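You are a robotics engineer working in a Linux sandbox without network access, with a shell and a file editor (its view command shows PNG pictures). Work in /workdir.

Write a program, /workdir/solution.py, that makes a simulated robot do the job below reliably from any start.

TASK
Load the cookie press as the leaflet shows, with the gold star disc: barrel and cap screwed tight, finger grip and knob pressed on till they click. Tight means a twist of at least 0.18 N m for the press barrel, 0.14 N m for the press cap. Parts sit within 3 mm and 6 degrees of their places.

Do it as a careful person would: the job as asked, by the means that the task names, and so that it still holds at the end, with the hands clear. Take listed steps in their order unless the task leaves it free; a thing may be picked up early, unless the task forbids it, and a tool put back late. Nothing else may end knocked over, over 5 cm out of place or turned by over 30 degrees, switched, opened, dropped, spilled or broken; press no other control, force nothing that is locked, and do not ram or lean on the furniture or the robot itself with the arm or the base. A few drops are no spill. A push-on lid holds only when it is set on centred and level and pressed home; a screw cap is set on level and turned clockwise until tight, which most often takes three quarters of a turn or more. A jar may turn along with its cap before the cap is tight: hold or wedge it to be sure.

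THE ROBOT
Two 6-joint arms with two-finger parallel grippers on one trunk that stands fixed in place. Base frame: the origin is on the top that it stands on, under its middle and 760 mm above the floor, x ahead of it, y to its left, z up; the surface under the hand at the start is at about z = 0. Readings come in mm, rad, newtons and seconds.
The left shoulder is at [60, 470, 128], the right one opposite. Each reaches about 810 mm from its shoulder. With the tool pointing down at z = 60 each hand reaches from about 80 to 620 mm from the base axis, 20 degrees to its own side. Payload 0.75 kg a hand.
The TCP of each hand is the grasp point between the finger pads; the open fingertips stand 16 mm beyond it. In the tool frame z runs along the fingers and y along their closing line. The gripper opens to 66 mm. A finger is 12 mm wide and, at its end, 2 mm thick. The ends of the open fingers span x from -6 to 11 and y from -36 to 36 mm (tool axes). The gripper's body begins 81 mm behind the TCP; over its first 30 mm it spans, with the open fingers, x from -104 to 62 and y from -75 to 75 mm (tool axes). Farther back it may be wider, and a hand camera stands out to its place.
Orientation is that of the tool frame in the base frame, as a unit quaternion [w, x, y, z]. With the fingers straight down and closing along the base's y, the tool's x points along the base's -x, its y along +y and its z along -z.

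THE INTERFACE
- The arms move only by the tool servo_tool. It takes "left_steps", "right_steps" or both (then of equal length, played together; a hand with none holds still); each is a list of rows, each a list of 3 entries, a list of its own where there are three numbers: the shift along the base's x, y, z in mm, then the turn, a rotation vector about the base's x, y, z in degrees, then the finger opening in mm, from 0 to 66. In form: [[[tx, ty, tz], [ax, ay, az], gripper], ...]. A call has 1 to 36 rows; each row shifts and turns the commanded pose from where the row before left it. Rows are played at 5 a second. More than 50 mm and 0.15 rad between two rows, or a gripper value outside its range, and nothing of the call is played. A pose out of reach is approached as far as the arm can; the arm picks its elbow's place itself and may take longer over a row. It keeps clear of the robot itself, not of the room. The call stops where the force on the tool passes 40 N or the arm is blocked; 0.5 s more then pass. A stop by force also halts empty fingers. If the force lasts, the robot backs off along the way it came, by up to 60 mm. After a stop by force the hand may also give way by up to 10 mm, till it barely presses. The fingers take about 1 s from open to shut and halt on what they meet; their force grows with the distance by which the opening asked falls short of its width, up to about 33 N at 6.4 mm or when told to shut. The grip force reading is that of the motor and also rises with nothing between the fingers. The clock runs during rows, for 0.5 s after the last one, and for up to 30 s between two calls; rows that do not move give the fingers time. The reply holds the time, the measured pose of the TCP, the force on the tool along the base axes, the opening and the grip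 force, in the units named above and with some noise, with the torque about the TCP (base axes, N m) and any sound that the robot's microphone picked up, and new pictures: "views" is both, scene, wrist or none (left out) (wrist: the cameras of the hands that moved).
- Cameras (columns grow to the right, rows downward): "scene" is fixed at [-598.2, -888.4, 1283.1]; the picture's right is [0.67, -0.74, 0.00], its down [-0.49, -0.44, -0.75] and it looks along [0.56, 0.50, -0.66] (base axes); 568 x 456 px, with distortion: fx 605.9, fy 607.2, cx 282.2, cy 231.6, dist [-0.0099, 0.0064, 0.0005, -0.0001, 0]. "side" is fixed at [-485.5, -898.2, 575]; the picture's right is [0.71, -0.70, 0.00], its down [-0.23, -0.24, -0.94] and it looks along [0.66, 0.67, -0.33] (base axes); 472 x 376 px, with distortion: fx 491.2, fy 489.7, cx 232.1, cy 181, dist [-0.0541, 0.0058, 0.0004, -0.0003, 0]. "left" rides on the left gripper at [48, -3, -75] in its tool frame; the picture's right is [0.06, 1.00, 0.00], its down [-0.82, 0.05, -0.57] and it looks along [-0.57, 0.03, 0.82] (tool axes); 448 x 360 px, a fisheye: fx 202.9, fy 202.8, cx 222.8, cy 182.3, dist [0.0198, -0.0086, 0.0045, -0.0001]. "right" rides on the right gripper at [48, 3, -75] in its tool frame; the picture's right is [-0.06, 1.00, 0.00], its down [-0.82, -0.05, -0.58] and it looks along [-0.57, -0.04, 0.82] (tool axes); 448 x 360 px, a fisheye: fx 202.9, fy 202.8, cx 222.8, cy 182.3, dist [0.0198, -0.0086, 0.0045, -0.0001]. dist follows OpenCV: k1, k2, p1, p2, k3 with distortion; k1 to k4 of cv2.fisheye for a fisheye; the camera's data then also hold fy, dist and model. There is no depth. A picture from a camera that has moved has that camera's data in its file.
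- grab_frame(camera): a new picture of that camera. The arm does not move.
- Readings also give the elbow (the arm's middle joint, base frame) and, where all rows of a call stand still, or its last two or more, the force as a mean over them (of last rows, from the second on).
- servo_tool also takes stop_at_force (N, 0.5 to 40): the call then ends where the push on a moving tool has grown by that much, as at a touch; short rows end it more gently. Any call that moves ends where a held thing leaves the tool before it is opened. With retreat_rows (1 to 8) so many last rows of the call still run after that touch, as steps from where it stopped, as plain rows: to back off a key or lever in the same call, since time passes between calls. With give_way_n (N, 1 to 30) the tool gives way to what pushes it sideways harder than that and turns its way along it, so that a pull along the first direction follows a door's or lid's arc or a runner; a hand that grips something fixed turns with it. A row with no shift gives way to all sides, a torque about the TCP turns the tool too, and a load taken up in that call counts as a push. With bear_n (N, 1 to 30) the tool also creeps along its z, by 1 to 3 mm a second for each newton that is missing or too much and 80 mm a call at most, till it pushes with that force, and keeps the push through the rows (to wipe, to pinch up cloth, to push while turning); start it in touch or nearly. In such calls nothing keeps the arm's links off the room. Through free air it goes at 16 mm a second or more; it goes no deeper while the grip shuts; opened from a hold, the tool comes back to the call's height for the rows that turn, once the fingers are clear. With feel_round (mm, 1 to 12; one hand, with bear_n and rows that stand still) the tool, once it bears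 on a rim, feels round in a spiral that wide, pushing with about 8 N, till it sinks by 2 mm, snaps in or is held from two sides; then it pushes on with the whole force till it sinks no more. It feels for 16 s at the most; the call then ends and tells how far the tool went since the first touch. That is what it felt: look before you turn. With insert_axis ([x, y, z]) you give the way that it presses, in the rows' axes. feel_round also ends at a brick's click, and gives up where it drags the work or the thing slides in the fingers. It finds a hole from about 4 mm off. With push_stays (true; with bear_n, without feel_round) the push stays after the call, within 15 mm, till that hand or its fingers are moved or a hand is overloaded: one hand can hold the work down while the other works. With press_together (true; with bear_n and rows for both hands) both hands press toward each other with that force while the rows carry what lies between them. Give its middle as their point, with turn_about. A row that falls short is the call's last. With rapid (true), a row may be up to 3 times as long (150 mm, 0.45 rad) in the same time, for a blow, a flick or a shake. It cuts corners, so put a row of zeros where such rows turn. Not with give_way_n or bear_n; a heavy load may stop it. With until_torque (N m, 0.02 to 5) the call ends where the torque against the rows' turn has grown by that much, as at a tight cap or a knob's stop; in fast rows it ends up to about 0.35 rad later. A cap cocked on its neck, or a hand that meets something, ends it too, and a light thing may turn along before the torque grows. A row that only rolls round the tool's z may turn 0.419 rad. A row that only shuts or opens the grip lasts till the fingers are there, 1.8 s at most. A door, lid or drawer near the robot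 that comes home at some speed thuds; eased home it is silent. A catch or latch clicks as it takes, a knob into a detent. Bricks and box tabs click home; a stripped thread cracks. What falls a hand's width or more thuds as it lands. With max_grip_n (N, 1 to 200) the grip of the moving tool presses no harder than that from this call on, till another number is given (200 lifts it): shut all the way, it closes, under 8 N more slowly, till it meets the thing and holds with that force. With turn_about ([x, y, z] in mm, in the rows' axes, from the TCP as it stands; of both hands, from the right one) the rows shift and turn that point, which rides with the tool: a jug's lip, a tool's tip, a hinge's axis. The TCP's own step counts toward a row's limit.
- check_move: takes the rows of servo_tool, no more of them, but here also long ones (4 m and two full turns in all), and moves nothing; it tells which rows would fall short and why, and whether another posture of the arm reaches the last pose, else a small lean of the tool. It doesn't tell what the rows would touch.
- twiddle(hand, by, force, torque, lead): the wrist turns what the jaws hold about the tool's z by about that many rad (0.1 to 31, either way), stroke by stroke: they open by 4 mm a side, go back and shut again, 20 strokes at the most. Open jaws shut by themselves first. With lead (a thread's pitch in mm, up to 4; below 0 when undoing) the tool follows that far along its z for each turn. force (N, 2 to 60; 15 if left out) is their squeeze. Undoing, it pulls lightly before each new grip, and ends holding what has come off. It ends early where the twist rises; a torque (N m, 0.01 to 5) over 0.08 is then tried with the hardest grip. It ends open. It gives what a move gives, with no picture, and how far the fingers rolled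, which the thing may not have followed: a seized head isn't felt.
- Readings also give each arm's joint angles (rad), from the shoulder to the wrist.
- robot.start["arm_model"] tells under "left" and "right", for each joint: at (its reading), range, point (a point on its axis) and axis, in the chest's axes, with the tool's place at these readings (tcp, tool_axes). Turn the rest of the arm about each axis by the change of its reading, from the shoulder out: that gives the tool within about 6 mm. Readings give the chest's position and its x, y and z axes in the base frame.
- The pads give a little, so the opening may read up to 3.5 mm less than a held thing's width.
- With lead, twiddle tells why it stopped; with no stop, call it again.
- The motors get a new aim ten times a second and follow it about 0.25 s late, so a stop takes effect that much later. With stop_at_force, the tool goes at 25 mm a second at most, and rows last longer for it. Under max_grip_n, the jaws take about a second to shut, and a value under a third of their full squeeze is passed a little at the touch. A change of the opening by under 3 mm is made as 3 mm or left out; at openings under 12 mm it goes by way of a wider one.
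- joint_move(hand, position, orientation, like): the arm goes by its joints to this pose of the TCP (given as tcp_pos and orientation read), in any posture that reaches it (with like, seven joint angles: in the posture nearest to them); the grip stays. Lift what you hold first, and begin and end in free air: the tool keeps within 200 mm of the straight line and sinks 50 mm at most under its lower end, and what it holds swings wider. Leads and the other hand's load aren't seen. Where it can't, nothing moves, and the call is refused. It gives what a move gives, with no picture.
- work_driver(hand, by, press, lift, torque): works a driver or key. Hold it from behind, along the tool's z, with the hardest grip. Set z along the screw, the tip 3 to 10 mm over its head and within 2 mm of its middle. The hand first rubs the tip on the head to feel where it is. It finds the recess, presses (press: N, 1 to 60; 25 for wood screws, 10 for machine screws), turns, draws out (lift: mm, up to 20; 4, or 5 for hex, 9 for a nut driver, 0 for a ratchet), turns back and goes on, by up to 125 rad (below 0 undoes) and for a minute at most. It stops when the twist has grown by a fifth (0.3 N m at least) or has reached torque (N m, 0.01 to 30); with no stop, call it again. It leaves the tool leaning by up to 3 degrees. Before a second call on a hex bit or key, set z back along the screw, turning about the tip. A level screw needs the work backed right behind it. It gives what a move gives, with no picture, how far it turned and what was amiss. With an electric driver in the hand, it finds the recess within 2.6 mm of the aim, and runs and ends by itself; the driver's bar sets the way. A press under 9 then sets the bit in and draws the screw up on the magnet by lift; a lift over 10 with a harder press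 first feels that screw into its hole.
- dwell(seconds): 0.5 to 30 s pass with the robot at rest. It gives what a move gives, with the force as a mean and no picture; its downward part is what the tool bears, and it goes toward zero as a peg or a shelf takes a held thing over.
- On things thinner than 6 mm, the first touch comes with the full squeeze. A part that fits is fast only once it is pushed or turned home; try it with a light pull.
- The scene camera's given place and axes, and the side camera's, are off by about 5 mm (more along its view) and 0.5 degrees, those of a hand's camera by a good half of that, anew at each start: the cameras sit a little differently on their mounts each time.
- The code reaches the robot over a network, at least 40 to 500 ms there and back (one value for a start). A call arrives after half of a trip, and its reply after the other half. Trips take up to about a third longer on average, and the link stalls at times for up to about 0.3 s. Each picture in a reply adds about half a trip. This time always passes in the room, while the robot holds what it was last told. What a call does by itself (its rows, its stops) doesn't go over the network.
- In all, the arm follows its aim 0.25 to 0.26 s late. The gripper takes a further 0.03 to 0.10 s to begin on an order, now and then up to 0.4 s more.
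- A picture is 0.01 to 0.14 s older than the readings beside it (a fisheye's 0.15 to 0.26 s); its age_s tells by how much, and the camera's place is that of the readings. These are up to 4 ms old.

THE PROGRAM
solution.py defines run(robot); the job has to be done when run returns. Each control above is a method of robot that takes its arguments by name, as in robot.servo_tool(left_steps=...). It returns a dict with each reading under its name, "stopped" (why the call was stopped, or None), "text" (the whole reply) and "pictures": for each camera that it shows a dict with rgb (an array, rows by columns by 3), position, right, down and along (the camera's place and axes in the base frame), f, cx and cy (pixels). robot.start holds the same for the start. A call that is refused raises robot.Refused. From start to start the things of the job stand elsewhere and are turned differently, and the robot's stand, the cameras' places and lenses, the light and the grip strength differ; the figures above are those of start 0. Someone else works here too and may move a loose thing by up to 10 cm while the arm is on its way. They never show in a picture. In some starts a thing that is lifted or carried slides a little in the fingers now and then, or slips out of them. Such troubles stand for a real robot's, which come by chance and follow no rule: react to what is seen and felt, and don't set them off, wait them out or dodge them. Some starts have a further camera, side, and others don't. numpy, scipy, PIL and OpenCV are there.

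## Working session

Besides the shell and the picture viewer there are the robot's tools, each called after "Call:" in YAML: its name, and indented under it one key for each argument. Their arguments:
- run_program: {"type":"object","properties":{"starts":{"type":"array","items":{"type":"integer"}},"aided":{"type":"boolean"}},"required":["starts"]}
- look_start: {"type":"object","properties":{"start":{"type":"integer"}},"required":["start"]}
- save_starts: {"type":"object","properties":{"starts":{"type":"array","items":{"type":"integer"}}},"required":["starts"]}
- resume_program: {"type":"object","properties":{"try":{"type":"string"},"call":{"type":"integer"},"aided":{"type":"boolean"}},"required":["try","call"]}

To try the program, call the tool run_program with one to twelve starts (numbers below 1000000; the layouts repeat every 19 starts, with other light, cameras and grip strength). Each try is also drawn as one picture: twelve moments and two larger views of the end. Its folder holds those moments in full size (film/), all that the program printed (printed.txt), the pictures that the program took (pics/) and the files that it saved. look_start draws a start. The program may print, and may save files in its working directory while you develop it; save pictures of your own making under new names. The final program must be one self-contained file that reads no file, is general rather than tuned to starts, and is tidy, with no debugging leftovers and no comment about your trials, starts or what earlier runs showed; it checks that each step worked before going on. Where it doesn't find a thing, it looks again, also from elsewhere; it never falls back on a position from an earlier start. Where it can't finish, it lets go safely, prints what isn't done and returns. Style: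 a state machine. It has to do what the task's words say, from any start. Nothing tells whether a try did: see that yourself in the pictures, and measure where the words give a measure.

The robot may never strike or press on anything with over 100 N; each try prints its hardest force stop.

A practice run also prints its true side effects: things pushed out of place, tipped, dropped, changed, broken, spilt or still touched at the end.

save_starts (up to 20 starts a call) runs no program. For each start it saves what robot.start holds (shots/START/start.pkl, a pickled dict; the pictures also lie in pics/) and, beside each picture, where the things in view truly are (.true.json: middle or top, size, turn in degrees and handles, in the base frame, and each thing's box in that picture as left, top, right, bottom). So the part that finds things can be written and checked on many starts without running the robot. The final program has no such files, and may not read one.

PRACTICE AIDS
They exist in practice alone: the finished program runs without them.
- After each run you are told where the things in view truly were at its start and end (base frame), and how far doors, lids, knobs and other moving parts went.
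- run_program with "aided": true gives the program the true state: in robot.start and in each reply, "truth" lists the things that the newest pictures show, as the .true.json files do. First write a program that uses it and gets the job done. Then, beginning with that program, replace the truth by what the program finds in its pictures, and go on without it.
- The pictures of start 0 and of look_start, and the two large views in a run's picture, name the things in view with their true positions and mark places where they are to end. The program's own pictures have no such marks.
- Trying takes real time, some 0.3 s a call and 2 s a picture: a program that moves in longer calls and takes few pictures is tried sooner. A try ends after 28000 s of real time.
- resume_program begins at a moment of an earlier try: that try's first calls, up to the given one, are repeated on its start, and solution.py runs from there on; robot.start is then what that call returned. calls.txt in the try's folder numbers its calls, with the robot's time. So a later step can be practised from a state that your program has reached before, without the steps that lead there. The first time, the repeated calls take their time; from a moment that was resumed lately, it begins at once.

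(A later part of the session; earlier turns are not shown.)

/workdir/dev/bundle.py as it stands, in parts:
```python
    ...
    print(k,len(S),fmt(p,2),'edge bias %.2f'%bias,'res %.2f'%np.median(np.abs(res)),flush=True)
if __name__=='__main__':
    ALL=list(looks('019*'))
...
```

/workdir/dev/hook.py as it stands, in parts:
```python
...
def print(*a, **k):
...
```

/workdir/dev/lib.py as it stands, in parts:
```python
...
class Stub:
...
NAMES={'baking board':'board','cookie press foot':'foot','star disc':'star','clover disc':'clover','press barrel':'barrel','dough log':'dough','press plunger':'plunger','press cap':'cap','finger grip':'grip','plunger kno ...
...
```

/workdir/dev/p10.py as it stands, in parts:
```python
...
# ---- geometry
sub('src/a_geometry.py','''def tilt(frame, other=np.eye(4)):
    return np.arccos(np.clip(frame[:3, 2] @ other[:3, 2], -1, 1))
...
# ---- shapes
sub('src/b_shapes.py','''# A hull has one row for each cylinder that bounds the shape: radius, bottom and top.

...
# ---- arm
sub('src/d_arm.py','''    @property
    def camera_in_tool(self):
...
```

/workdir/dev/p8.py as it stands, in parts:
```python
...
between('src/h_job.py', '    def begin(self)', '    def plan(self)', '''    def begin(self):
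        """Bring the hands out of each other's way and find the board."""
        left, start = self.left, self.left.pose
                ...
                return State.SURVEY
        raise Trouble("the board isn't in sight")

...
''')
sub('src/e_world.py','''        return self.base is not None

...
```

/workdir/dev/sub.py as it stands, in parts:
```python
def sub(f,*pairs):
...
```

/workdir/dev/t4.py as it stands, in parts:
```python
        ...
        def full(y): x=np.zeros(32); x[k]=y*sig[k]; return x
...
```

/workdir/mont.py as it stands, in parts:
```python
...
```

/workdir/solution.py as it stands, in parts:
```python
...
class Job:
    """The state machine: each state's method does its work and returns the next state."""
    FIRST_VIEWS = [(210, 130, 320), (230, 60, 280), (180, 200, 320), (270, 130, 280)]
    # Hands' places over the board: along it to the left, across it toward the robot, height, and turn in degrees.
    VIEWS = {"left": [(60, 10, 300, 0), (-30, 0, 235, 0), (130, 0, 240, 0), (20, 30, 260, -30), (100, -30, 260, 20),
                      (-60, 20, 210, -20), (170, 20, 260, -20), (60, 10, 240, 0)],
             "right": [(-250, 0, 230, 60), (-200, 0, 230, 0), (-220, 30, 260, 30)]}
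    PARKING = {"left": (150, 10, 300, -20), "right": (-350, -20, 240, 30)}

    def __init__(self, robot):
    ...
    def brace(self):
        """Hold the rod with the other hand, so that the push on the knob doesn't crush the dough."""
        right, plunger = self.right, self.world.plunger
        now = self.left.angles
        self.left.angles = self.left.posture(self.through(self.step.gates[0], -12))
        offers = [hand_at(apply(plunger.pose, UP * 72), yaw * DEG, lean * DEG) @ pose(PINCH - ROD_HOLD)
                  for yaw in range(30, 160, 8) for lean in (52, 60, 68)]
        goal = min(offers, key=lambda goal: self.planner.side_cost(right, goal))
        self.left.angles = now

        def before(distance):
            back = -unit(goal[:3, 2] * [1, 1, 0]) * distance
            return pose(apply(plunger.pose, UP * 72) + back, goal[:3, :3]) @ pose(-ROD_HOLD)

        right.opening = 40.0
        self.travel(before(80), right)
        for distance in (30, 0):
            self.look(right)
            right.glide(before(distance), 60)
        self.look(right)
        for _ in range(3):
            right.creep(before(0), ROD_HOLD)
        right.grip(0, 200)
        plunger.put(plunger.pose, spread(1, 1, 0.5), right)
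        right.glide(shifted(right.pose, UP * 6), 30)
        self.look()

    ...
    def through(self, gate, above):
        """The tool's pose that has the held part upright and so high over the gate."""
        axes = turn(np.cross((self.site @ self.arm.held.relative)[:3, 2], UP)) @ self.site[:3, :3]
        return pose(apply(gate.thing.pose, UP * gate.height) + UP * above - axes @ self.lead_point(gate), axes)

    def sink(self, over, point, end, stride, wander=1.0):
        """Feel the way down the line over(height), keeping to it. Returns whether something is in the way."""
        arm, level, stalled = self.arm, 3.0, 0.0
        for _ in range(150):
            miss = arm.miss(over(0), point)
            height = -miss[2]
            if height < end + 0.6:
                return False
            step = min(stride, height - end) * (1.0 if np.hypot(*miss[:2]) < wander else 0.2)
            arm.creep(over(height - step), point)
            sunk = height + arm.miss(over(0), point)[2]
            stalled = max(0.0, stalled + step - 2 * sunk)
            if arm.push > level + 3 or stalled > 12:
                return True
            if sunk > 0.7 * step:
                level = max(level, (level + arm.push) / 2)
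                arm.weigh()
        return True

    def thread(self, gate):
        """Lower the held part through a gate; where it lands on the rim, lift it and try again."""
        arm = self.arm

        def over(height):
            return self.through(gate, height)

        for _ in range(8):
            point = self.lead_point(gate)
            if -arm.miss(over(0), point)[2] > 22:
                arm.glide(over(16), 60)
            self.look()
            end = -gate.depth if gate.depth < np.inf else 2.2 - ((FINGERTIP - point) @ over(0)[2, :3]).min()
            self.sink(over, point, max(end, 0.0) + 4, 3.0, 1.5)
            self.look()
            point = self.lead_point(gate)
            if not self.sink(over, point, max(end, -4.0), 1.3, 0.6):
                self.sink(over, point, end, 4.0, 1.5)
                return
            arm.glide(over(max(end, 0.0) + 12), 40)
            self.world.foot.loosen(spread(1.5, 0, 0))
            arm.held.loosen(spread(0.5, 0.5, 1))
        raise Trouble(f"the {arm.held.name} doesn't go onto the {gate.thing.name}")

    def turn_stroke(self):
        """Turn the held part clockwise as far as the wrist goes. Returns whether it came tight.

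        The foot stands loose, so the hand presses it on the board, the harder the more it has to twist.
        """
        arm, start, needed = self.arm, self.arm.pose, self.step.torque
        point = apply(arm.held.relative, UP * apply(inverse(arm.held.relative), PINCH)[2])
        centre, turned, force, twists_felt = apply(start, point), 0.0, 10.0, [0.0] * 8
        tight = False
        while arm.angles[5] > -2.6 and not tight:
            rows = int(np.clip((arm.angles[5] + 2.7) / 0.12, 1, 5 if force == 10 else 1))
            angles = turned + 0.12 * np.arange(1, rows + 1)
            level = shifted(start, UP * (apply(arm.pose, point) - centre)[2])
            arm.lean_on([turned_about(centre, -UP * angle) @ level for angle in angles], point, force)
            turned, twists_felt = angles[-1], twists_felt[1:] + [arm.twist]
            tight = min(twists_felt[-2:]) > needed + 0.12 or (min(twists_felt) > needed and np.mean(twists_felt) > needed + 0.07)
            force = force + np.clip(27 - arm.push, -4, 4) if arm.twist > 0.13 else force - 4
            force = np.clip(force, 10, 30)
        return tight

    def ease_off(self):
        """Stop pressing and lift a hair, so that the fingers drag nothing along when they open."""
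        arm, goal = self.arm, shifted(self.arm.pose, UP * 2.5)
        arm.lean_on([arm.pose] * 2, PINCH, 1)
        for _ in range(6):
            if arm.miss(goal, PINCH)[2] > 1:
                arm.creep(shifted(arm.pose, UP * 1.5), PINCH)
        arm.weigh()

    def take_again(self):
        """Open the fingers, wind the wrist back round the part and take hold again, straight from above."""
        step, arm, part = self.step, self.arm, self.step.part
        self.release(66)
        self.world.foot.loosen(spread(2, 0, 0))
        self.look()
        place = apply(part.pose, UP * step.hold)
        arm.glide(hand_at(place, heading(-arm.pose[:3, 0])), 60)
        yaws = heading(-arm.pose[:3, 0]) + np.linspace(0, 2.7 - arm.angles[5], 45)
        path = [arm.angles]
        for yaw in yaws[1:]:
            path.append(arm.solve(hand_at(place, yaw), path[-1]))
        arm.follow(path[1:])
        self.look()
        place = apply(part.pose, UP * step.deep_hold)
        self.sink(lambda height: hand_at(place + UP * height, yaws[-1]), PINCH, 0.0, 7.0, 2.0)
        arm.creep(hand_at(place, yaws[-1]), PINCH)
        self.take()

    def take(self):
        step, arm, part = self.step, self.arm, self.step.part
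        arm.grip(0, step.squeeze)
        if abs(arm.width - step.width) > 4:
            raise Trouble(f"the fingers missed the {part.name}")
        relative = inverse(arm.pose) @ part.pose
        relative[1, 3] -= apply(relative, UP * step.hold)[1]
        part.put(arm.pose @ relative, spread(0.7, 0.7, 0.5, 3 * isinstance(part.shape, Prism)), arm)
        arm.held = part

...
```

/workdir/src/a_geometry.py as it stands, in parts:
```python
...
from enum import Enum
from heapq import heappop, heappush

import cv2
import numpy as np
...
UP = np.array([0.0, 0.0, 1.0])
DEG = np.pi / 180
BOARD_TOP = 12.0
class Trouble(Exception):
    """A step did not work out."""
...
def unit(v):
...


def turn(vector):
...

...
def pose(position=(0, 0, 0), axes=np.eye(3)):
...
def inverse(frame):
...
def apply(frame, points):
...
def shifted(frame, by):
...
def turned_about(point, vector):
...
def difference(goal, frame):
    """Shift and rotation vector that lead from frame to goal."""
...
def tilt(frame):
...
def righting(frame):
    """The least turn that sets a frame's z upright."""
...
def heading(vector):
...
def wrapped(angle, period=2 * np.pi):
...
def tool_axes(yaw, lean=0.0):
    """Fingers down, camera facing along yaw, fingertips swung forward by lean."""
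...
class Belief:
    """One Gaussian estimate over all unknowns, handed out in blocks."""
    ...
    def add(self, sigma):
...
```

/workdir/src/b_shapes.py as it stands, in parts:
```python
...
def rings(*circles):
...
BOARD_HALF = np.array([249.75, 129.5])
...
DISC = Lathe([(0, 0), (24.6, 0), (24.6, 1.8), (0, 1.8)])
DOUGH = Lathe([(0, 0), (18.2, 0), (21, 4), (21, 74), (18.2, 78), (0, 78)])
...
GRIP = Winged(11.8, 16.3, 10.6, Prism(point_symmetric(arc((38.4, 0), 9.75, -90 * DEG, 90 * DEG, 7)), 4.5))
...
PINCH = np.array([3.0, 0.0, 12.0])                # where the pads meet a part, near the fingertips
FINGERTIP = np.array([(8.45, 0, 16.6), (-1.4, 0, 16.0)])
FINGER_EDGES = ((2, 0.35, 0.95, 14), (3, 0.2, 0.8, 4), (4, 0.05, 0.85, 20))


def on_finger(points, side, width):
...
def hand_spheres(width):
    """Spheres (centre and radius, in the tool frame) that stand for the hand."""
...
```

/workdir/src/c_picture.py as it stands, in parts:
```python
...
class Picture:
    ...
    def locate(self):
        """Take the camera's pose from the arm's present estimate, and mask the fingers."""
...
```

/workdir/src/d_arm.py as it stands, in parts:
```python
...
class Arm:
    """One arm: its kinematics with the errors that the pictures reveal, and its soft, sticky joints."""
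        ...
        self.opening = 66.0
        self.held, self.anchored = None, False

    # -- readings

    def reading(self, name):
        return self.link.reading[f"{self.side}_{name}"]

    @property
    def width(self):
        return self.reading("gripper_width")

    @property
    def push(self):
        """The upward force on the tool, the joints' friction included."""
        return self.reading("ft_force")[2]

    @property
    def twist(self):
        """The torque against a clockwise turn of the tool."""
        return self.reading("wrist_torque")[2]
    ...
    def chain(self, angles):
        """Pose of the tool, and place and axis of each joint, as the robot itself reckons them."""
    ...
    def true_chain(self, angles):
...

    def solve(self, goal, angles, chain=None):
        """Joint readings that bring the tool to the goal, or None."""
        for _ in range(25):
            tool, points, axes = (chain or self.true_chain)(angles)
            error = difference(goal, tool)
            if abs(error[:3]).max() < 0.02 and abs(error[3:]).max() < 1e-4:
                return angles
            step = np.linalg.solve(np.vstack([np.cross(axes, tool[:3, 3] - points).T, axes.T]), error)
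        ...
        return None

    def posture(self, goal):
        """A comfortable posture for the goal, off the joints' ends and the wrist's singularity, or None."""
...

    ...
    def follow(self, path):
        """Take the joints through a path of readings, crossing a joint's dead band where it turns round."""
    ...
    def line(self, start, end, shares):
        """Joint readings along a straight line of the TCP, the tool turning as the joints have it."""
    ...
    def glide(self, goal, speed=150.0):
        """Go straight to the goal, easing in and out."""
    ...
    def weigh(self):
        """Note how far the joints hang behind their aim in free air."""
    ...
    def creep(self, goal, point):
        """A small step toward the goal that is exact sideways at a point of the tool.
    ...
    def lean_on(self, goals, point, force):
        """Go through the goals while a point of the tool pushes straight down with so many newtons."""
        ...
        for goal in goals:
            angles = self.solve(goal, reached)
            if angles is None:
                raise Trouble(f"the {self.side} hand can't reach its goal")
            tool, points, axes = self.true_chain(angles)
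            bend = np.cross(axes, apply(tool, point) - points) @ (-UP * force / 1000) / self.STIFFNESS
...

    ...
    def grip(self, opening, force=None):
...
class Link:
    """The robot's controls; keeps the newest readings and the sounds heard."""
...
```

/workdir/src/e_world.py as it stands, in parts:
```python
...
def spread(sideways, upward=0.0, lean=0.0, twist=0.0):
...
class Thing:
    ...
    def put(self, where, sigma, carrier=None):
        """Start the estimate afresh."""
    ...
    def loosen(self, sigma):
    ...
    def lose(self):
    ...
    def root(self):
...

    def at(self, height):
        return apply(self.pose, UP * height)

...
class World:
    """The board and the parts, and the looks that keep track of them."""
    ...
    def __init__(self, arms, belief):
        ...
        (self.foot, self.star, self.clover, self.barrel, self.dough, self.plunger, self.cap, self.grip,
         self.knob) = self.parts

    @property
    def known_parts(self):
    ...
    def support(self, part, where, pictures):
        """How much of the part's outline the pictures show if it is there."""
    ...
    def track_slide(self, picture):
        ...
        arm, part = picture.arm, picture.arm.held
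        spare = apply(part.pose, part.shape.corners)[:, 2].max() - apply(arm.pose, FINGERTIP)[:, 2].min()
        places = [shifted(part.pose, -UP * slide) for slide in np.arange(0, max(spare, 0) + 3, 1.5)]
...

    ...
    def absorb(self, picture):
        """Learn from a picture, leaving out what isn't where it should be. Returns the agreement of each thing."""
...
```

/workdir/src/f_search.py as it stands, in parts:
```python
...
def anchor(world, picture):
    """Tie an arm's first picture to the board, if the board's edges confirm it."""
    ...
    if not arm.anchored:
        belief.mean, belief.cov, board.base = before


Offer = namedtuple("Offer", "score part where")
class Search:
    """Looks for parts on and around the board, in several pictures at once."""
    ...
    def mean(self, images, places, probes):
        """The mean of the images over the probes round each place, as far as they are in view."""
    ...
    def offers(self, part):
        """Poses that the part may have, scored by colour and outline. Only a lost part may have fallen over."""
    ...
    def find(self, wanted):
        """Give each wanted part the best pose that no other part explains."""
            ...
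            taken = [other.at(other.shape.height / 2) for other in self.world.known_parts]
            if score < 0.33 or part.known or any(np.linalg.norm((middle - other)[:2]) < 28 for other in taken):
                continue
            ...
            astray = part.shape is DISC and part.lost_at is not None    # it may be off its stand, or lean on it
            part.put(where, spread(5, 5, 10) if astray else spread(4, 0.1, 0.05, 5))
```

```bash
cd /workdir && cat > src/g_plan.py <<'EOF'
# ---------------------------------------------------------------- the leaflet

State = Enum("State", "BEGIN SURVEY PLAN PICK STAND CARRY FIT DROP SCREW PRESS CHECK RECOVER FINISH END")

# Where a part is pinched: the height on it, and its width there.
Hold = namedtuple("Hold", "height width")

# An opening on the way home: the height lead on the held part has to pass a height on another thing by some depth.
Gate = namedtuple("Gate", "thing height lead depth")

# One picture of the leaflet: the part ends at the height seat on what takes it. It is carried by hold with
# the fingers leaning by no more than lean degrees, stood up by balance, and screwed by firm_hold up to torque.
Step = namedtuple("Step", "part onto seat ending hold balance lean gates squeeze torque firm_hold",
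                  defaults=(200, None, None))


def leaflet(world):
    foot, barrel, plunger, cap = world.foot, world.barrel, world.plunger, world.cap

    def top_of(thing, depth, lead=0):
        return Gate(thing, thing.shape.height, lead, depth)

    return [
        Step(world.star, foot, 12, State.DROP, Hold(2, 49), Hold(2, 49), 20, [top_of(foot, np.inf)], squeeze=20),
        Step(barrel, foot, 14, State.SCREW, Hold(58, 50), Hold(62, 50), 0, [top_of(foot, 2.5)],
             torque=0.18, firm_hold=Hold(34, 50)),
        Step(world.dough, barrel, 0, State.DROP, Hold(60, 38), Hold(45, 38), 10, [top_of(barrel, np.inf)], squeeze=6),
        Step(plunger, barrel, 78, State.DROP, Hold(70, 9), Hold(50, 9), 40, [top_of(barrel, 34)]),
        Step(cap, barrel, 103, State.SCREW, Hold(23, 21), Hold(9, 57), 30,
             [top_of(plunger, 30, lead=15), top_of(barrel, 2.5)], torque=0.14, firm_hold=Hold(23, 21)),
        Step(world.grip, cap, 16, State.PRESS, Hold(7, 32), Hold(6, 32), 20, [top_of(plunger, 15), top_of(cap, 3)]),
        Step(world.knob, plunger, 96, State.PRESS, Hold(23, 35), Hold(22, 35), 40, [top_of(plunger, 3)]),
    ]


# ---------------------------------------------------------------- planning

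Stop = namedtuple("Stop", "angles place room")

# How an arm takes a part, with the tool's axes for picking it, for standing it on a spot and for fitting it.
# Without axes for fitting, the part is only fetched to the spot.
Grasp = namedtuple("Grasp", "cost arm hold picking spot standing fitting")


def pinching(place, axes, point=PINCH):
    """The pose of a tool that has this point of it at the place."""
    return pose(place, axes) @ pose(-point)


def gap_between(spheres, others):
    return (np.linalg.norm(spheres[:, None, :3] - others[:, :3], axis=2) - spheres[:, 3:] - others[:, 3]).min()


def shortfall(value, wanted, scale):
    return (max(wanted - value, 0) / scale) ** 2


class Planner:
    """Chooses grasps, poses and ways that keep a hand clear of the parts and over the board."""
    ROOM = 20.0
    HOVER = 35.0                                     # of the fingers over a part that they are about to take
    YAWS = np.arange(0, 360, 12) * DEG
    ROD_PINCH = np.array([2.0, 0.0, 3.0])
    ROD_HOLD = Hold(72, 9)

    def __init__(self, world):
        self.world = world

    # -- room

    def clearance(self, spheres, ignored=()):
        """The least gap between the spheres and the parts that stand about."""
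        gaps = [100.0]
        for part in self.world.known_parts:
            if part not in ignored:
                local = apply(inverse(part.pose), spheres[:, :3])
                radius, bottom, top = part.shape.hull.T[:, :, None]
                across = np.maximum(np.hypot(local[:, 0], local[:, 1]) - radius, 0)
                along = np.maximum(np.maximum(bottom - local[:, 2], local[:, 2] - top), 0)
                gaps.append((np.hypot(across, along) - spheres[:, 3]).min())
        return min(gaps)

    def elbow_room(self, arm, spheres):
        return min(gap_between(spheres, other.spheres(other.angles, other.width)) - 15
                   for other in self.world.arms if other is not arm)

    def room(self, arm, angles):
        """The clearance of the arm and its load in a posture."""
        spheres = arm.spheres(angles, arm.width)
        if arm.held is not None:
            skin = rings(*((radius, height) for radius, *ends in arm.held.shape.hull for height in np.linspace(*ends, 3)))
            load = apply(arm.true_chain(angles)[0] @ arm.held.relative, np.vstack([skin, skin[:12] / 2]))
            spheres = np.vstack([spheres, np.c_[load, np.full(len(load), 2.0)]])
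        return min(self.clearance(spheres, [arm.held]), self.elbow_room(arm, spheres),
                   (spheres[:, 2] - spheres[:, 3]).min() - BOARD_TOP)

    def overhang(self, goal):
        """How far the hand stands out over the board's edge, where other things may stand."""
        spheres = hand_spheres(66)
        local = apply(inverse(self.world.board.pose) @ goal, spheres[:, :3])
        return ((abs(local[:, :2]) - BOARD_HALF).max(1) + spheres[:, 3]).max()

    # -- poses and grasps

    def cost(self, arm, goal, rise, ignored, roll):
        """How awkward it is to come straight down on the goal from so much higher."""
        total = shortfall(15, self.overhang(goal), 15)
        for height in (0, rise):
            angles = arm.posture(shifted(goal, UP * height))
            if angles is None:
                return np.inf
            spheres = arm.spheres(angles, 66)
            body = spheres[FINGER_SPHERES:]
            gap = min(self.clearance(spheres, ignored), self.elbow_room(arm, spheres),
                      (body[:, 2] - body[:, 3]).min() - BOARD_TOP)
            total += (np.inf if gap < 2 else shortfall(gap, 22, 5)) + shortfall(angles[2], 0.9, 0.2)
        return total + 0.3 * (angles[5] - roll) ** 2 + 2 * angles[3] ** 2

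    def best_axes(self, arm, place, top, offers, ignored, roll=0.0):
        """The cost and the tool's axes of the best way to come down to a place from the height top."""
        costs = [self.cost(arm, pinching(place, axes), top - place[2], ignored, roll) for axes in offers]
        return min(costs), offers[np.argmin(costs)]

    def best_pick(self, arm, part, hold, lean):
        """The best way to pinch a part so that the fingers have this lean once it is upright."""
        angle = tilt(part.pose)
        swing = min(angle, 100 * DEG)
        if 5 * DEG < angle < 175 * DEG:
            ways = [(heading(part.pose[:3, 2] * side), swing * side) for side in (-1, 1)]
        else:
            along_wings = heading(part.pose[:3, 0]) + np.array([-15, 0, 15, 165, 180, 195]) * DEG
            ways = [(yaw, swing * side) for yaw in (along_wings if part.shape is GRIP else self.YAWS)
                    for side in ((-1, 1) if angle > 1 else (0,))]
        return self.best_axes(arm, part.at(hold.height), part.top + self.HOVER,
                              [tool_axes(yaw, lean - swing) for yaw, swing in ways],
                              self.world.press if part in self.world.press else [part])

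    def fitting_grasps(self, arm, step):
        """Ways to take the part and fit it without letting go."""
        part, first, last = step.part, step.gates[0], step.gates[-1]
        low = last.thing.at(last.height - last.lead + max(step.hold.height - last.depth, 0))
        top = first.thing.at(first.height + step.hold.height + 30)[2]
        for lean in np.arange(0, step.lean + 1, 10) * DEG if tilt(part.pose) < 35 * DEG else ():
            cost, picking = self.best_pick(arm, part, step.hold, lean)
            if cost < np.inf:
                roll = 2.7 * (step.ending is State.SCREW and lean == 0)
                more, fitting = self.best_axes(arm, low, top, [tool_axes(yaw, lean) for yaw in self.YAWS],
                                               self.world.press, roll)
                yield Grasp(cost + more + (lean / (15 * DEG)) ** 2, arm, step.hold, picking, part.place,
                            righting(part.pose) @ picking, fitting)

    def fetching_grasps(self, arm, step):
        """Ways to take a part that has fallen over or is out of reach, and to stand it on a free spot."""
        spots = self.free_spots(step.part)
        for lean in np.arange(-50, 80, 10) * DEG:
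            cost, picking = self.best_pick(arm, step.part, step.balance, lean)
            for spot in spots if cost < np.inf else ():
                place = spot + UP * (step.balance.height if tilt(step.part.pose) < 2 else step.part.shape.radius)
                more, standing = self.best_axes(arm, place, place[2] + 70,
                                                [tool_axes(yaw, lean) for yaw in self.YAWS[::2]], [step.part])
                yield Grasp(cost + more, arm, step.balance, picking, spot, standing, None)

    def free_spots(self, part):
        """A few spots on the board with the most room round them, rather near its middle."""
        grid = np.array([(along, across, BOARD_TOP) for along in range(-140, 181, 20) for across in range(-70, 71, 20)])
        spots = apply(self.world.board.pose, grid)
        merit = np.array([min(self.clearance(np.r_[spot, 0][None], [part]), 70) for spot in spots])
        merit -= 0.1 * np.linalg.norm(grid[:, :2], axis=1)
        for stand in self.world.disc_stands:
            merit -= np.maximum(70 - np.linalg.norm(spots - stand, axis=1), 0)
        chosen = []
        for _ in range(3):
            chosen.append(spots[merit.argmax()])
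            merit[np.linalg.norm(spots - chosen[-1], axis=1) < 50] = -np.inf
        return chosen

    def bracing_axes(self, arm, other_hand):
        """The tool's axes for reaching the plunger's rod from the side, under the spheres of the other hand."""
        def cost(axes):
            goal = pinching(self.world.plunger.at(self.ROD_HOLD.height), axes, self.ROD_PINCH)
            angles = arm.posture(goal)
            if angles is None:
                return np.inf
            return (shortfall(gap_between(arm.spheres(angles, 40), other_hand), 27, 4) +
                    shortfall(angles[4], 0.8, 0.2) + shortfall(15, self.overhang(goal), 15))

        return min((tool_axes(yaw * DEG, lean * DEG) for yaw in range(30, 160, 8) for lean in (52, 60, 68)), key=cost)

    # -- ways

    def passable(self, arm, start, end):
        """Whether the straight way between two stops is free; near a cramped stop less room will do."""
        length = np.linalg.norm(end.place - start.place)
        shares = np.linspace(0, 1, int(length / 12 + abs(end.angles - start.angles).max() / 0.15) + 3)[1:-1]
        needed = np.minimum(start.room + 0.2 * length * shares, end.room + 0.2 * length * (1 - shares)) - 3
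        return all(self.room(arm, angles) >= min(need, self.ROOM)
                   for angles, need in zip(arm.line(start.angles, end.angles, shares), needed))

    def stops(self, arm, goal):
        """The start, the goal, and free places above and around both."""
        start = arm.pose
        poses = [shifted(end, UP * rise) for end in (start, goal) for rise in range(25, 260, 25)]
        poses += [shifted(end, by) for end, other in ((start, goal), (goal, start))
                  for by in rings((85, 0), (85, other[2, 3] - end[2, 3]), (60, 60))]
        farthest = max(self.overhang(start), self.overhang(goal), 15) + 1
        postures = [arm.angles, arm.posture(goal)] + [arm.posture(p) for p in poses if self.overhang(p) < farthest]
        if postures[1] is None:
            raise Trouble(f"the {arm.side} hand can't reach its goal")
        stops = [Stop(angles, arm.true_chain(angles)[0][:3, 3], self.room(arm, angles))
                 for angles in postures if angles is not None]
        return stops[:2] + [stop for stop in stops[2:] if stop.room > self.ROOM]

    def route(self, arm, goal, longest_leg):
        """Poses along the shortest free way to the goal."""
        stops = self.stops(arm, goal)
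        places = np.array([stop.place for stop in stops])
        apart = np.linalg.norm(places[:, None] - places, axis=2)
        queue, reached = [(0.0, 0.0, [0])], set()
        while queue:
            _, length, way = heappop(queue)
            if way[-1] in reached or (len(way) > 1 and not self.passable(arm, stops[way[-2]], stops[way[-1]])):
                continue
            if way[-1] == 1:
                legs = [(stops[a].angles, stops[b].angles, np.linspace(0, 1, int(apart[a, b] / longest_leg) + 2)[1:])
                        for a, b in zip(way, way[1:])]
                return [arm.true_chain(angles)[0] for leg in legs for angles in arm.line(*leg)]
            reached.add(way[-1])
            for stop, leg in enumerate(apart[way[-1]] + 30):
                heappush(queue, (length + leg + apart[stop, 1], length + leg, way + [stop]))
        raise Trouble(f"the {arm.side} hand finds no free way")


EOF
cat > src/h_job.py <<'EOF'
# ---------------------------------------------------------------- the job

class Job:
    """The state machine: each state's method does its work and returns the next state."""
    PATIENCE = 8                                     # setbacks in one step before the job is given up
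    FIRST_VIEWS = [(210, 130, 320), (230, 60, 280), (180, 200, 320), (270, 130, 280)]
    # Hands' places over the board: along it to the left, across it toward the robot, height, and turn in degrees.
    VIEWS = {"left": [(60, 10, 300, 0), (-30, 0, 235, 0), (130, 0, 240, 0), (20, 30, 260, -30), (100, -30, 260, 20),
                      (-60, 20, 210, -20), (170, 20, 260, -20), (60, 10, 240, 0)],
             "right": [(-250, 0, 230, 60), (-200, 0, 230, 0), (-220, 30, 260, 30)]}
    PARKING = {"left": (150, 10, 300, -20), "right": (-350, -20, 240, 30)}

    def __init__(self, robot):
        self.link, belief = Link(robot), Belief()
        self.left, self.right = self.link.arms = [Arm(self.link, side, belief) for side in ("left", "right")]
        self.world = World(self.link.arms, belief)
        self.planner = Planner(self.world)
        self.steps = leaflet(self.world)
        self.arm, self.grasp = self.left, None
        self.setbacks, self.bracing, self.fastened = 0, False, False

    @property
    def step(self):
        return self.steps[0]

    def run(self, state=State.BEGIN):
        while state is not State.END:
            try:
                state = getattr(self, state.name.lower())()
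            except (Trouble, np.linalg.LinAlgError) as trouble:
                print(f"Setback: {trouble}.")
                self.setbacks += 1
                state = State.RECOVER if self.setbacks < self.PATIENCE + 4 else State.END
        for step in self.steps:
            print(f"Not done: the {step.part.name} isn't fitted.")

    # -- states

    def begin(self):
        """Bring the hands out of each other's way and find the board."""
        left = self.left
        self.rise(left, 370)
        self.right.glide(pose([240, -300, 230], tool_axes(0)))
        left.glide(pose([200, 250, 370], tool_axes(0)))
        for place in self.FIRST_VIEWS:
            left.glide(pose(place, tool_axes(0)))
            anchor(self.world, left.picture())
            if left.anchored:
                return State.SURVEY
        raise Trouble("the board isn't in sight")

    def survey(self):
        """Look the board over until all that is needed has been found, and confirmed from another place."""
        needed = [self.world.foot] + [step.part for step in self.steps]
        missing, pictures = needed, []
        for picture in chain(self.views(self.left), self.views(self.right)):
            pictures = pictures[-3:] + [picture]
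            if len(pictures) >= 3:
                missing = [part for part in take_stock(self.world, pictures) if part in needed]
            if not missing:
                break
        if missing:
            raise Trouble(f"the {missing[0].name} isn't in sight")
        if not self.right.anchored and not any(self.views(self.right)):
            raise Trouble("the right hand doesn't find the board")
        self.park(self.right)
        return State.PLAN

    def plan(self):
        """Choose how to take the next part: to fit it, or else to stand it up within reach first."""
        if not self.steps or self.setbacks >= self.PATIENCE:
            return State.FINISH
        step, planner = self.step, self.planner
        on_press = step.part in self.world.press
        if on_press and step.ending is State.DROP:
            return State.CHECK
        grasps = [grasp for grasp in planner.fitting_grasps(self.left, step) if grasp.cost < np.inf]
        if not grasps and not on_press:
            self.setbacks += 1
            self.park(self.left)
            grasps = [grasp for arm in self.link.arms for grasp in planner.fetching_grasps(arm, step)
                      if grasp.cost < np.inf]
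        if not grasps:
            raise Trouble(f"the {step.part.name} is out of reach")
        self.grasp = min(grasps, key=lambda grasp: grasp.cost)
        self.arm = self.grasp.arm
        return State.PICK

    def pick(self):
        arm, grasp, part = self.arm, self.grasp, self.step.part

        def over(height):
            return pinching(part.at(grasp.hold.height) + UP * height, grasp.picking)

        top = part.top - part.at(grasp.hold.height)[2]
        self.travel(arm, over(top + self.planner.HOVER))
        part.root.loosen(spread(3))
        self.expect([part])
        arm.glide(over(top + 13), 80)
        self.expect([part])
        self.sink(over, PINCH, 0.0, 7.0)
        self.look(arm)
        self.take(grasp.hold)
        self.look(arm)
        if self.has_entered():
            return State.FIT
        arm.glide(shifted(arm.pose, UP * 30), 80)
        self.watch_load()
        return State.STAND if grasp.fitting is None else State.CARRY

    def stand(self):
        """Stand the held part on the board."""
        arm, grasp, part = self.arm, self.grasp, self.step.part

        def over(height):
            upright = pose(axes=grasp.standing) @ part.relative
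            axes = righting(upright) @ grasp.standing if tilt(upright) < 25 * DEG else grasp.standing
            corners = apply(pose(axes=axes) @ part.relative, part.shape.corners)
            return pose(grasp.spot + UP * height - np.r_[corners[:, :2].mean(0), corners[:, 2].min()], axes)

        self.travel(arm, over(30))
        self.sink(over, part.relative[:3, 3], 8, 7.0, 3.0)
        self.sink(over, part.relative[:3, 3], -6, 1.5, 3.0)
        arm.grip(66)
        arm.held = None
        part.put(pose(grasp.spot, righting(part.pose) @ part.pose[:3, :3]), spread(4, 0.1, 0.05, 5))
        return State.RECOVER

    def carry(self):
        """Lift the part clear of the others and bring it over the press."""
        first = self.step.gates[0]
        self.rise(self.arm, self.through(first, first.lead + 30)[2, 3])
        self.watch_load()
        self.travel(self.arm, self.through(first, first.lead + 30))
        self.world.foot.loosen(spread(2))
        self.expect(self.world.press)
        return State.FIT

    def fit(self):
        if self.step.part is self.world.knob:
            self.brace()
        for gate in self.step.gates:
            if self.height_over(gate) > -2:
                self.thread(gate)
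        return self.step.ending

    def drop(self):
        self.let_go()
        self.fastened = self.step.ending is State.DROP
        return State.CHECK

    def screw(self):
        arm, gate = self.arm, self.step.gates[-1]
        self.sink(lambda height: self.through(gate, height), self.lead_point(gate), -20, 1.5)
        self.look(arm)
        for stroke in range(6):
            if stroke or tilt(arm.pose) < np.pi - 4 * DEG:
                self.take_again()
            self.fastened = self.turn_stroke()
            self.ease_off()
            if self.fastened:
                self.let_go()
                return State.CHECK
        raise Trouble(f"the {self.step.part.name} doesn't come tight")

    def press(self):
        """Push harder and harder until the part clicks. A bracing hand pulls up as hard."""
        arm, gate, rod_pinch = self.arm, self.step.gates[-1], self.planner.ROD_PINCH
        point = self.lead_point(gate)
        self.sink(lambda height: self.through(gate, height), point, -14, 1.5)
        pushing, pulling, force = arm.pose, self.right.pose, 5
        while force < 32 and "snap" not in self.link.heard and arm.miss(pushing, point)[2] < 11:
            force += 3
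            if self.bracing:
                self.right.lean_on([pulling] * 2, rod_pinch, -force)
            arm.lean_on([pushing] * 2, point, force)
        if self.bracing:
            for share in (0.5, 0):
                arm.lean_on([pushing] * 2, point, force * share)
                self.right.lean_on([pulling] * 2, rod_pinch, -force * share)
            self.free_rod()
            arm.glide(self.through(gate, self.step.seat - gate.height + 1), 40)
        else:
            self.ease_off()
        self.fastened = "snap" in self.link.heard
        self.let_go()
        return State.CHECK

    def check(self):
        """Make sure from close by that the part is in its place."""
        step, arm, part = self.step, self.left, self.step.part
        top = max(each.top for each in self.world.press)
        self.travel(arm, pinching(np.r_[part.place[:2], top + 35], self.grasp.fitting))
        self.world.foot.loosen(spread(2))
        if not any(self.look(arm).get(part, 0) >= World.AGREED for _ in range(2)):
            part.lose()
            raise Trouble(f"the {part.name} isn't on the {step.onto.name}")
        if not self.fastened:
            raise Trouble(f"the {part.name} isn't fast")
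        if part.relative[2, 3] - step.seat > (5 if step.ending is State.DROP else 3) or tilt(part.relative) > 6 * DEG:
            raise Trouble(f"the {part.name} isn't home")
        if step.ending is State.SCREW:
            self.seat(step.seat, spread(0.15, 0.2, 0.1))
        self.steps.pop(0)
        self.setbacks, self.fastened, self.link.heard = 0, False, ""
        return State.PLAN

    def recover(self):
        """Get the hands free and clear, so that the job can go on from a fresh look."""
        arm, part = self.arm, self.arm.held
        if self.bracing:
            self.free_rod()
        if part is not None:
            arm.grip(0)
            if self.has_entered() or (arm.width < 3 and self.is_over_press()):
                return State.DROP
            if arm.width >= 3:
                self.rise(arm, arm.pose[2, 3] + 25)
                self.watch_load()
                return State.STAND
            arm.held = None
            part.lose()
        arm.grip(66)
        self.rise(arm, max(200, arm.pose[2, 3] + 20))
        if arm is self.right:
            self.park(arm)
            self.arm = self.left
        if self.setbacks >= self.PATIENCE or not self.steps:
            return State.FINISH
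        return State.SURVEY if self.left.anchored else State.BEGIN

    def finish(self):
        if self.left.anchored:
            self.park(self.left)
        return State.END

    # -- looking

    def look(self, arm):
        return self.world.absorb(arm.picture())

    def expect(self, parts):
        """Look, and make sure that these parts, which belong together, are still where they were seen."""
        agreement = self.look(self.arm)
        if max(agreement.get(part, 0) for part in parts) < World.AGREED:
            raise Trouble(f"the {parts[0].name} isn't where it was")

    def watch_load(self):
        """Make sure that the part is still in the fingers, and see how it sits there."""
        arm = self.arm
        if arm.width < 3:
            raise Trouble(f"the {arm.held.name} fell out of the fingers")
        arm.held.loosen(spread(0.4, 0.7, 0.25))
        self.look(arm)

    def views(self, arm):
        """Look at the board from one place after another, and hand out the pictures."""
        for view in self.VIEWS[arm.side]:
            goal = self.over_board(*view)
            for _ in range(4):
                angles = arm.posture(goal)
                if angles is None or self.planner.room(arm, angles) > 30:
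                    break
                goal = shifted(goal, UP * 20)
            if angles is None:
                continue
            self.travel(arm, goal)
            picture = arm.picture()
            if arm.anchored:
                self.world.absorb(picture)
            else:
                anchor(self.world, picture)
            if arm.anchored:
                yield picture
        self.park(arm)

    # -- moving

    def over_board(self, along, across, height, yaw):
        return self.world.board.pose @ pose([along, across, height], tool_axes((yaw - 90) * DEG))

    def park(self, arm):
        self.travel(arm, self.over_board(*self.PARKING[arm.side]))

    def travel(self, arm, goal):
        for stop in self.planner.route(arm, goal, np.inf if arm.held is None else 70):
            if abs(difference(stop, arm.pose) / np.repeat([6, 0.05], 3)).max() > 1:
                arm.glide(stop)
                if arm.held is not None:
                    self.watch_load()

    @staticmethod
    def rise(arm, level):
        """Lift a hand straight up to a level, or as far toward it as it reaches."""
        for height in np.arange(level - arm.pose[2, 3], 5, -10):
            if arm.posture(shifted(arm.pose, UP * height)) is not None:
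                arm.glide(shifted(arm.pose, UP * height))
                return

    def sink(self, over, point, end, stride, wander=1.0):
        """Feel the way down the line over(height), keeping to it. Returns whether something is in the way."""
        arm, level, stalled = self.arm, 3.0, 0.0
        for _ in range(150):
            miss = arm.miss(over(0), point)
            height = -miss[2]
            if height < end + 0.6:
                return False
            step = min(stride, height - end) * (1.0 if np.hypot(*miss[:2]) < wander else 0.2)
            arm.creep(over(height - step), point)
            sunk = height + arm.miss(over(0), point)[2]
            stalled = max(0.0, stalled + step - 2 * sunk)
            if arm.push > level + 3 or stalled > 12:
                return True
            if sunk > 0.7 * step:
                level = max(level, (level + arm.push) / 2)
                arm.weigh()
        return True

    # -- taking and letting go

    def take(self, hold):
        arm, part = self.arm, self.step.part
        arm.grip(0, self.step.squeeze)
        if abs(arm.width - hold.width) > 4:
            raise Trouble(f"the fingers missed the {part.name}")
        relative = inverse(arm.pose) @ part.pose
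        relative[1, 3] -= apply(relative, UP * hold.height)[1]
        part.put(arm.pose @ relative, spread(0.7, 0.7, 0.5, 3), arm)
        arm.held = part

    def seat(self, height, sigma):
        """Take it that the part sits at this height on the axis of what it goes onto."""
        part, onto = self.step.part, self.step.onto
        axes = turn(UP * heading((inverse(onto.pose) @ part.pose)[:3, 0]))
        part.put(onto.pose @ pose(UP * height, axes), sigma, onto)

    def release(self, opening):
        step = self.step
        left_to_go = apply(inverse(step.onto.pose), step.part.place)[2] - step.seat
        self.arm.grip(opening)
        self.arm.held = None
        self.seat(step.seat + np.clip(left_to_go, 0, 0 if step.ending is State.DROP else 9), spread(0.8, 2.5, 1.5, 3))

    def let_go(self):
        arm, hold = self.arm, self.step.hold
        self.release(min(66, hold.width + 25))
        top = max(part.top for part in self.world.press)
        arm.glide(shifted(arm.pose, UP * max(top + 35 - apply(arm.pose, PINCH)[2], 10)), 60)
        arm.grip(66)

    def ease_off(self):
        """Stop pressing and lift a hair, so that the fingers drag nothing along when they open."""
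        arm, goal = self.arm, shifted(self.arm.pose, UP * 2.5)
        arm.lean_on([arm.pose] * 2, PINCH, 1)
        for _ in range(6):
            if arm.miss(goal, PINCH)[2] > 1:
                arm.creep(shifted(arm.pose, UP * 1.5), PINCH)
        arm.weigh()

    # -- fitting

    def lead_point(self, gate):
        return apply(self.step.part.relative, UP * gate.lead)

    def height_over(self, gate):
        return self.step.part.at(gate.lead)[2] - gate.thing.at(gate.height)[2]

    def is_over_press(self):
        return np.linalg.norm((self.step.part.place - self.world.foot.place)[:2]) < 8

    def has_entered(self):
        return self.is_over_press() and self.height_over(self.step.gates[0]) < -2

    def through(self, gate, above):
        """The tool's pose that has the held part upright and so high over the gate."""
        axes = righting(pose(axes=self.grasp.fitting) @ self.step.part.relative) @ self.grasp.fitting
        return pinching(gate.thing.at(gate.height) + UP * above, axes, self.lead_point(gate))

    def thread(self, gate):
        """Lower the held part through a gate; where it lands on the rim, lift it and aim a little aside."""
        arm = self.arm

        def over(height):
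            return shifted(self.through(gate, height), aside)

        for attempt in range(12):
            aside = 0.4 * np.sqrt(attempt) * turn(UP * 2.4 * attempt)[0]
            if self.height_over(gate) > 22:
                arm.glide(over(16), 60)
            self.watch_load()
            point = self.lead_point(gate)
            end = -gate.depth if gate.depth < np.inf else 2.2 - ((FINGERTIP - point) @ over(0)[2, :3]).min()
            self.sink(over, point, max(end, 0.0) + 4, 3.0, 1.5)
            self.look(arm)
            point = self.lead_point(gate)
            if not self.sink(over, point, max(end, -4.0), 1.3, 0.6):
                self.sink(over, point, end, 4.0, 1.5)
                return
            arm.glide(over(max(end, 0.0) + 12), 40)
            self.world.foot.loosen(spread(1.5))
            arm.held.loosen(spread(0.5, 0.5, 1))
        raise Trouble(f"the {arm.held.name} doesn't go onto the {gate.thing.name}")

    def turn_stroke(self):
        """Turn the held part clockwise as far as the wrist goes. Returns whether it came tight.

        The foot stands loose, so the hand presses it on the board, the harder the more it has to twist.
        """
        arm, start, needed = self.arm, self.arm.pose, self.step.torque
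        point = apply(arm.held.relative, UP * apply(inverse(arm.held.relative), PINCH)[2])
        centre, turned, force, felt = apply(start, point), 0.0, 10.0, [0.0] * 8
        tight = False
        while arm.angles[5] > -2.6 and not tight:
            rows = int(np.clip((arm.angles[5] + 2.7) / 0.12, 1, 5 if force == 10 else 1))
            angles = turned + 0.12 * np.arange(1, rows + 1)
            level = shifted(start, UP * (apply(arm.pose, point) - centre)[2])
            arm.lean_on([turned_about(centre, -UP * angle) @ level for angle in angles], point, force)
            turned, felt = angles[-1], felt[1:] + [arm.twist]
            tight = min(felt[-2:]) > needed + 0.12 or (min(felt) > needed and np.mean(felt) > needed + 0.07)
            force = force + np.clip(27 - arm.push, -4, 4) if arm.twist > 0.13 else force - 4
            force = np.clip(force, 10, 30)
        return tight

    def take_again(self):
        """Open the fingers, wind the wrist back round the part and take hold again, straight from above."""
        step, arm, part = self.step, self.arm, self.step.part
        self.release(66)
        self.world.foot.loosen(spread(2))
        self.look(arm)
        place, yaw = part.at(step.hold.height), heading(-arm.pose[:3, 0])
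        arm.glide(pinching(place, tool_axes(yaw)), 60)
        turns = [tool_axes(yaw + angle) for angle in np.linspace(0, 2.7 - arm.angles[5], 45)[1:]]
        path = [arm.angles]
        for axes in turns:
            path.append(arm.reach(pinching(place, axes), path[-1]))
        arm.follow(path[1:])
        self.look(arm)
        place = part.at(step.firm_hold.height)
        self.sink(lambda height: pinching(place + UP * height, turns[-1]), PINCH, 0.0, 7.0, 2.0)
        arm.creep(pinching(place, turns[-1]), PINCH)
        self.take(step.firm_hold)

    def brace(self):
        """Hold the rod with the other hand, so that the push on the knob doesn't crush the dough."""
        left, right, planner, plunger = self.left, self.right, self.planner, self.world.plunger
        pressing = left.reach(self.through(self.step.gates[0], -12), left.angles)
        axes = planner.bracing_axes(right, left.spheres(pressing, left.width))

        def before(distance):
            back = -unit(axes[:, 2] * [1, 1, 0]) * distance
            return pinching(plunger.at(planner.ROD_HOLD.height) + back, axes, planner.ROD_PINCH)

        right.grip(40)
        self.bracing = True
        self.travel(right, before(80))
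        for distance in (30, 0):
            self.look(right)
            right.glide(before(distance), 60)
        self.look(right)
        for _ in range(3):
            right.creep(before(0), planner.ROD_PINCH)
        right.grip(0, 200)
        if abs(right.width - planner.ROD_HOLD.width) > 4:
            raise Trouble("the right hand missed the rod")
        plunger.put(plunger.pose, spread(1, 1, 0.5), right)
        right.glide(shifted(right.pose, UP * 6), 30)
        self.look(left)

    def free_rod(self):
        right, world = self.right, self.world
        right.grip(40)
        world.plunger.put(world.barrel.pose @ pose(UP * DOUGH.height), spread(0.8, 1, 1), world.barrel)
        if np.linalg.norm(right.pose[:2, 3] - world.plunger.place[:2]) < 60:
            right.glide(shifted(right.pose, -unit(right.pose[:3, 2] * [1, 1, 0]) * 80), 80)
        self.bracing = False
        self.park(right)
        right.grip(66)


def run(robot):
    Job(robot).run()
EOF
cd dev && cat > p11.py <<'EOF'
from sub import *
sub('src/a_geometry.py', 'from heapq import heappop, heappush\n', 'from heapq import heappop, heappush\nfrom itertools import chain\n')
sub('src/b_shapes.py', "FINGER_EDGES = ((2, 0.35, 0.95, 14), (3, 0.2, 0.8, 4), (4, 0.05, 0.85, 20))\n", "FINGER_EDGES = ((2, 0.35, 0.95, 14), (3, 0.2, 0.8, 4), (4, 0.05, 0.85, 20))\nFINGER_SPHERES = 10                               # so many of the hand's spheres, the first ones, are the fingers\n")
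sub('src/d_arm.py', '''    def posture(self, goal):''', '''    def reach(self, goal, angles):
        """Joint readings near the given ones that bring the tool to the goal."""
        angles = self.solve(goal, angles)
        if angles is None:
            raise Trouble(f"the {self.side} hand can't reach its goal")
        return angles

    def posture(self, goal):''',
'''            angles = self.solve(goal, reached)
            if angles is None:
                raise Trouble(f"the {self.side} hand can't reach its goal")
''', '''            angles = self.reach(goal, reached)
''', 'def solve(self, goal, angles, chain=None):', 'def solve(self, goal, angles, model=None):', '(chain or self.true_chain)', '(model or self.true_chain)')
sub('src/e_world.py', '''    def at(self, height):''', '''    @property
    def top(self):
        return apply(self.pose, self.shape.corners)[:, 2].max()

    def at(self, height):''',
'spare = apply(part.pose, part.shape.corners)[:, 2].max() - apply', 'spare = part.top - apply',
'''         self.knob) = self.parts
''', '''         self.knob) = self.parts
        self.disc_stands = []
''')
sub('src/f_search.py', '''        belief.mean, belief.cov, board.base = before
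''', '''        belief.mean, belief.cov, board.base = before
    picture.locate()
''', 'score < 0.33', 'score < 0.42',
'''            part.put(where, spread(5, 5, 10) if astray else spread(4, 0.1, 0.05, 5))
''', '''            part.put(where, spread(5, 5, 10) if astray else spread(4, 0.1, 0.05, 5))
            if part.shape is DISC and not astray:
                self.world.disc_stands.append(part.place)


def take_stock(world, pictures):
    """Search for the loose parts that the pictures don't confirm. Returns which those were."""
    for part in world.known_parts:
        if part.carrier is None and world.support(part, part.pose, pictures) < World.AGREED:
            part.lose()
    unconfirmed = [part for part in world.parts if part.base is None]
    if unconfirmed:
        Search(world, pictures).find(unconfirmed)
    return unconfirmed
''')
EOF
python3 p11.py && cd .. && ./build.sh e11; ls shots | head -30; ls shots/1; cat truth.py
```

```text
1939 solution.py
0
1
10
11
12
13
14
15
16
17
18
2
3
4
5
6
7
8
9
pics
start.pkl
import json,glob
def truth(s):
    T={}
    for f in glob.glob(f'shots/{s}/pics/*.true.json'):
        for t in json.load(open(f))['things']:
            T.setdefault(t['name'],t)
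    return T
```

```bash
cd /workdir/dev && cat > t32.py <<'EOF'
from lib import *
import json,time
def truth(s):
    T={}
    for f in glob.glob(f'/workdir/shots/{s}/pics/*.true.json'):
        for t in json.load(open(f))['things']:
            if t['name'] in NAMES: T.setdefault(NAMES[t['name']],t)
    return T
def job_of(s):
    J=Job(Stub(pickle.load(open(f'/workdir/shots/{s}/start.pkl','rb')))); w=J.world; T=truth(s)
    for k,t in T.items():
        yaw=t['yaw']*DEG
        if k=='board': yaw=wrapped(yaw-np.pi/2,np.pi)+np.pi/2
        getattr(w,k).put(pose(np.r_[t['centre'][:2],0 if k=='board' else 20 if k in('star','clover') else 12],turn(UP*yaw)),spread(0))
    for a in J.link.arms: a.angles=a.posture(J.over_board(*J.PARKING[a.side]))
    return J,T
if __name__=='__main__':
  for s in range(19):
    J,T=job_of(s); out=[]; t0=time.time()
    if len(T)<10: print(s,'missing',set(NAMES.values())-set(T))
    if 'foot' not in T: continue
    for st in J.steps:
        if st.part.known:
            g=min(J.planner.fitting_grasps(J.left,st),key=lambda g:g.cost,default=None)
            out.append('%s:'%st.part.name[:4]+('NONE' if g is None else '%.0f/l%.0f'%(g.cost,180-tilt(g.picking)/DEG)))
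        st.part.put(st.onto.pose@pose(UP*st.seat),spread(0),st.onto)
    print(s,'%.1fs'%(time.time()-t0),*out,flush=True)
EOF
OMP_NUM_THREADS=1 python3 t32.py
```

```text
0 missing {'clover'}
0 4.3s star:0/l0 barr:0/l0 doug:0/l0 plun:4/l30 cap:1/l10 fing:11/l20 knob:7/l40Traceback (most recent call last):
  File "/workdir/dev/t32.py", line 19, in <module>
    J,T=job_of(s); out=[]; t0=time.time()
        ~~~~~~^^^
  File "/workdir/dev/t32.py", line 15, in job_of
    for a in J.link.arms: a.angles=a.posture(J.over_board(*J.PARKING[a.side]))
                                             ~~~~~~~~~~~~^^^^^^^^^^^^^^^^^^^^
  File "<string>", line 1626, in over_board
  File "<string>", line 736, in pose
  File "<string>", line 732, in relative
ValueError: matmul: Input operand 0 does not have enough dimensions (has 0, gufunc core with signature (n?,k),(k,m?)->(n?,m?) requires 1)
```

```bash
cd /workdir/dev && cat > t33.py <<'EOF'
from t32 import *
rng=np.random.default_rng(int(sys.argv[1]))
for s in range(0,19):
    J,T=job_of(s); out=[]; t0=time.time()
    if 'foot' not in T: continue
    for st in J.steps:
        p=st.part
        tilts=[d for r in p.rests for d in r.tilts if d]
        if p.known and tilts:
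            d=tilts[-1] if rng.random()<.5 else rng.choice(tilts); R=turn(UP*rng.uniform(0,7))@turn([0,d*DEG,0]); P=pose(p.place+unit(R[:,2]*[1,1,0])*25,R); P[2,3]+=12-apply(P,p.shape.corners)[:,2].min(); p.put(P,spread(0))
            if J.planner.clearance(np.c_[apply(P,p.shape.corners),np.zeros(len(p.shape.corners))],[p])>1:
                G=[g for a in J.link.arms for g in J.planner.fetching_grasps(a,st) if g.cost<np.inf]
                g=min(G,key=lambda g:g.cost,default=None); r=''
                if g:
                    a=g.arm; keep=a.angles; a.angles=a.posture(pinching(p.at(g.hold.height),g.picking)); p.put(p.pose,spread(0),a); a.held=p; a.angles=a.posture(shifted(a.pose,UP*30))
                    c=apply(pose(axes=g.standing)@p.relative,p.shape.corners)
                    try: r=len(J.planner.route(a,pose(g.spot+UP*30-np.r_[c[:,:2].mean(0),c[:,2].min()],g.standing),np.inf))
                    except Trouble as e: r='NOWAY'
                    a.angles=keep; a.held=None
                ln=lambda R:np.arctan2(-R[2,0],-R[2,2])/DEG
                out.append('%s%d:'%(p.name[:4],d)+('NONE' if g is None else '%s%.0f(%.0f>%.0f)%s'%(g.arm.side[0],g.cost,ln(g.picking),ln(g.standing),r)))
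        st.part.put(st.onto.pose@pose(UP*st.seat),spread(0),st.onto)
    print(s,'%.0fs'%(time.time()-t0),*out,flush=True)
EOF
OMP_NUM_THREADS=1 python3 t33.py 0
```

```text
0 8s barr90:NONE doug90:l49(-20>70)2 plun100:r133(-40>60)2 cap90:r45(-40>50)2 fing180:r44(-40>60)2 knob90:r35(-30>60)1Traceback (most recent call last):
  File "/workdir/dev/t33.py", line 4, in <module>
    J,T=job_of(s); out=[]; t0=time.time()
        ~~~~~~^^^
  File "/workdir/dev/t32.py", line 15, in job_of
    for a in J.link.arms: a.angles=a.posture(J.over_board(*J.PARKING[a.side]))
                                             ~~~~~~~~~~~~^^^^^^^^^^^^^^^^^^^^
  File "<string>", line 1626, in over_board
  File "<string>", line 736, in pose
  File "<string>", line 732, in relative
ValueError: matmul: Input operand 0 does not have enough dimensions (has 0, gufunc core with signature (n?,k),(k,m?)->(n?,m?) requires 1)
```

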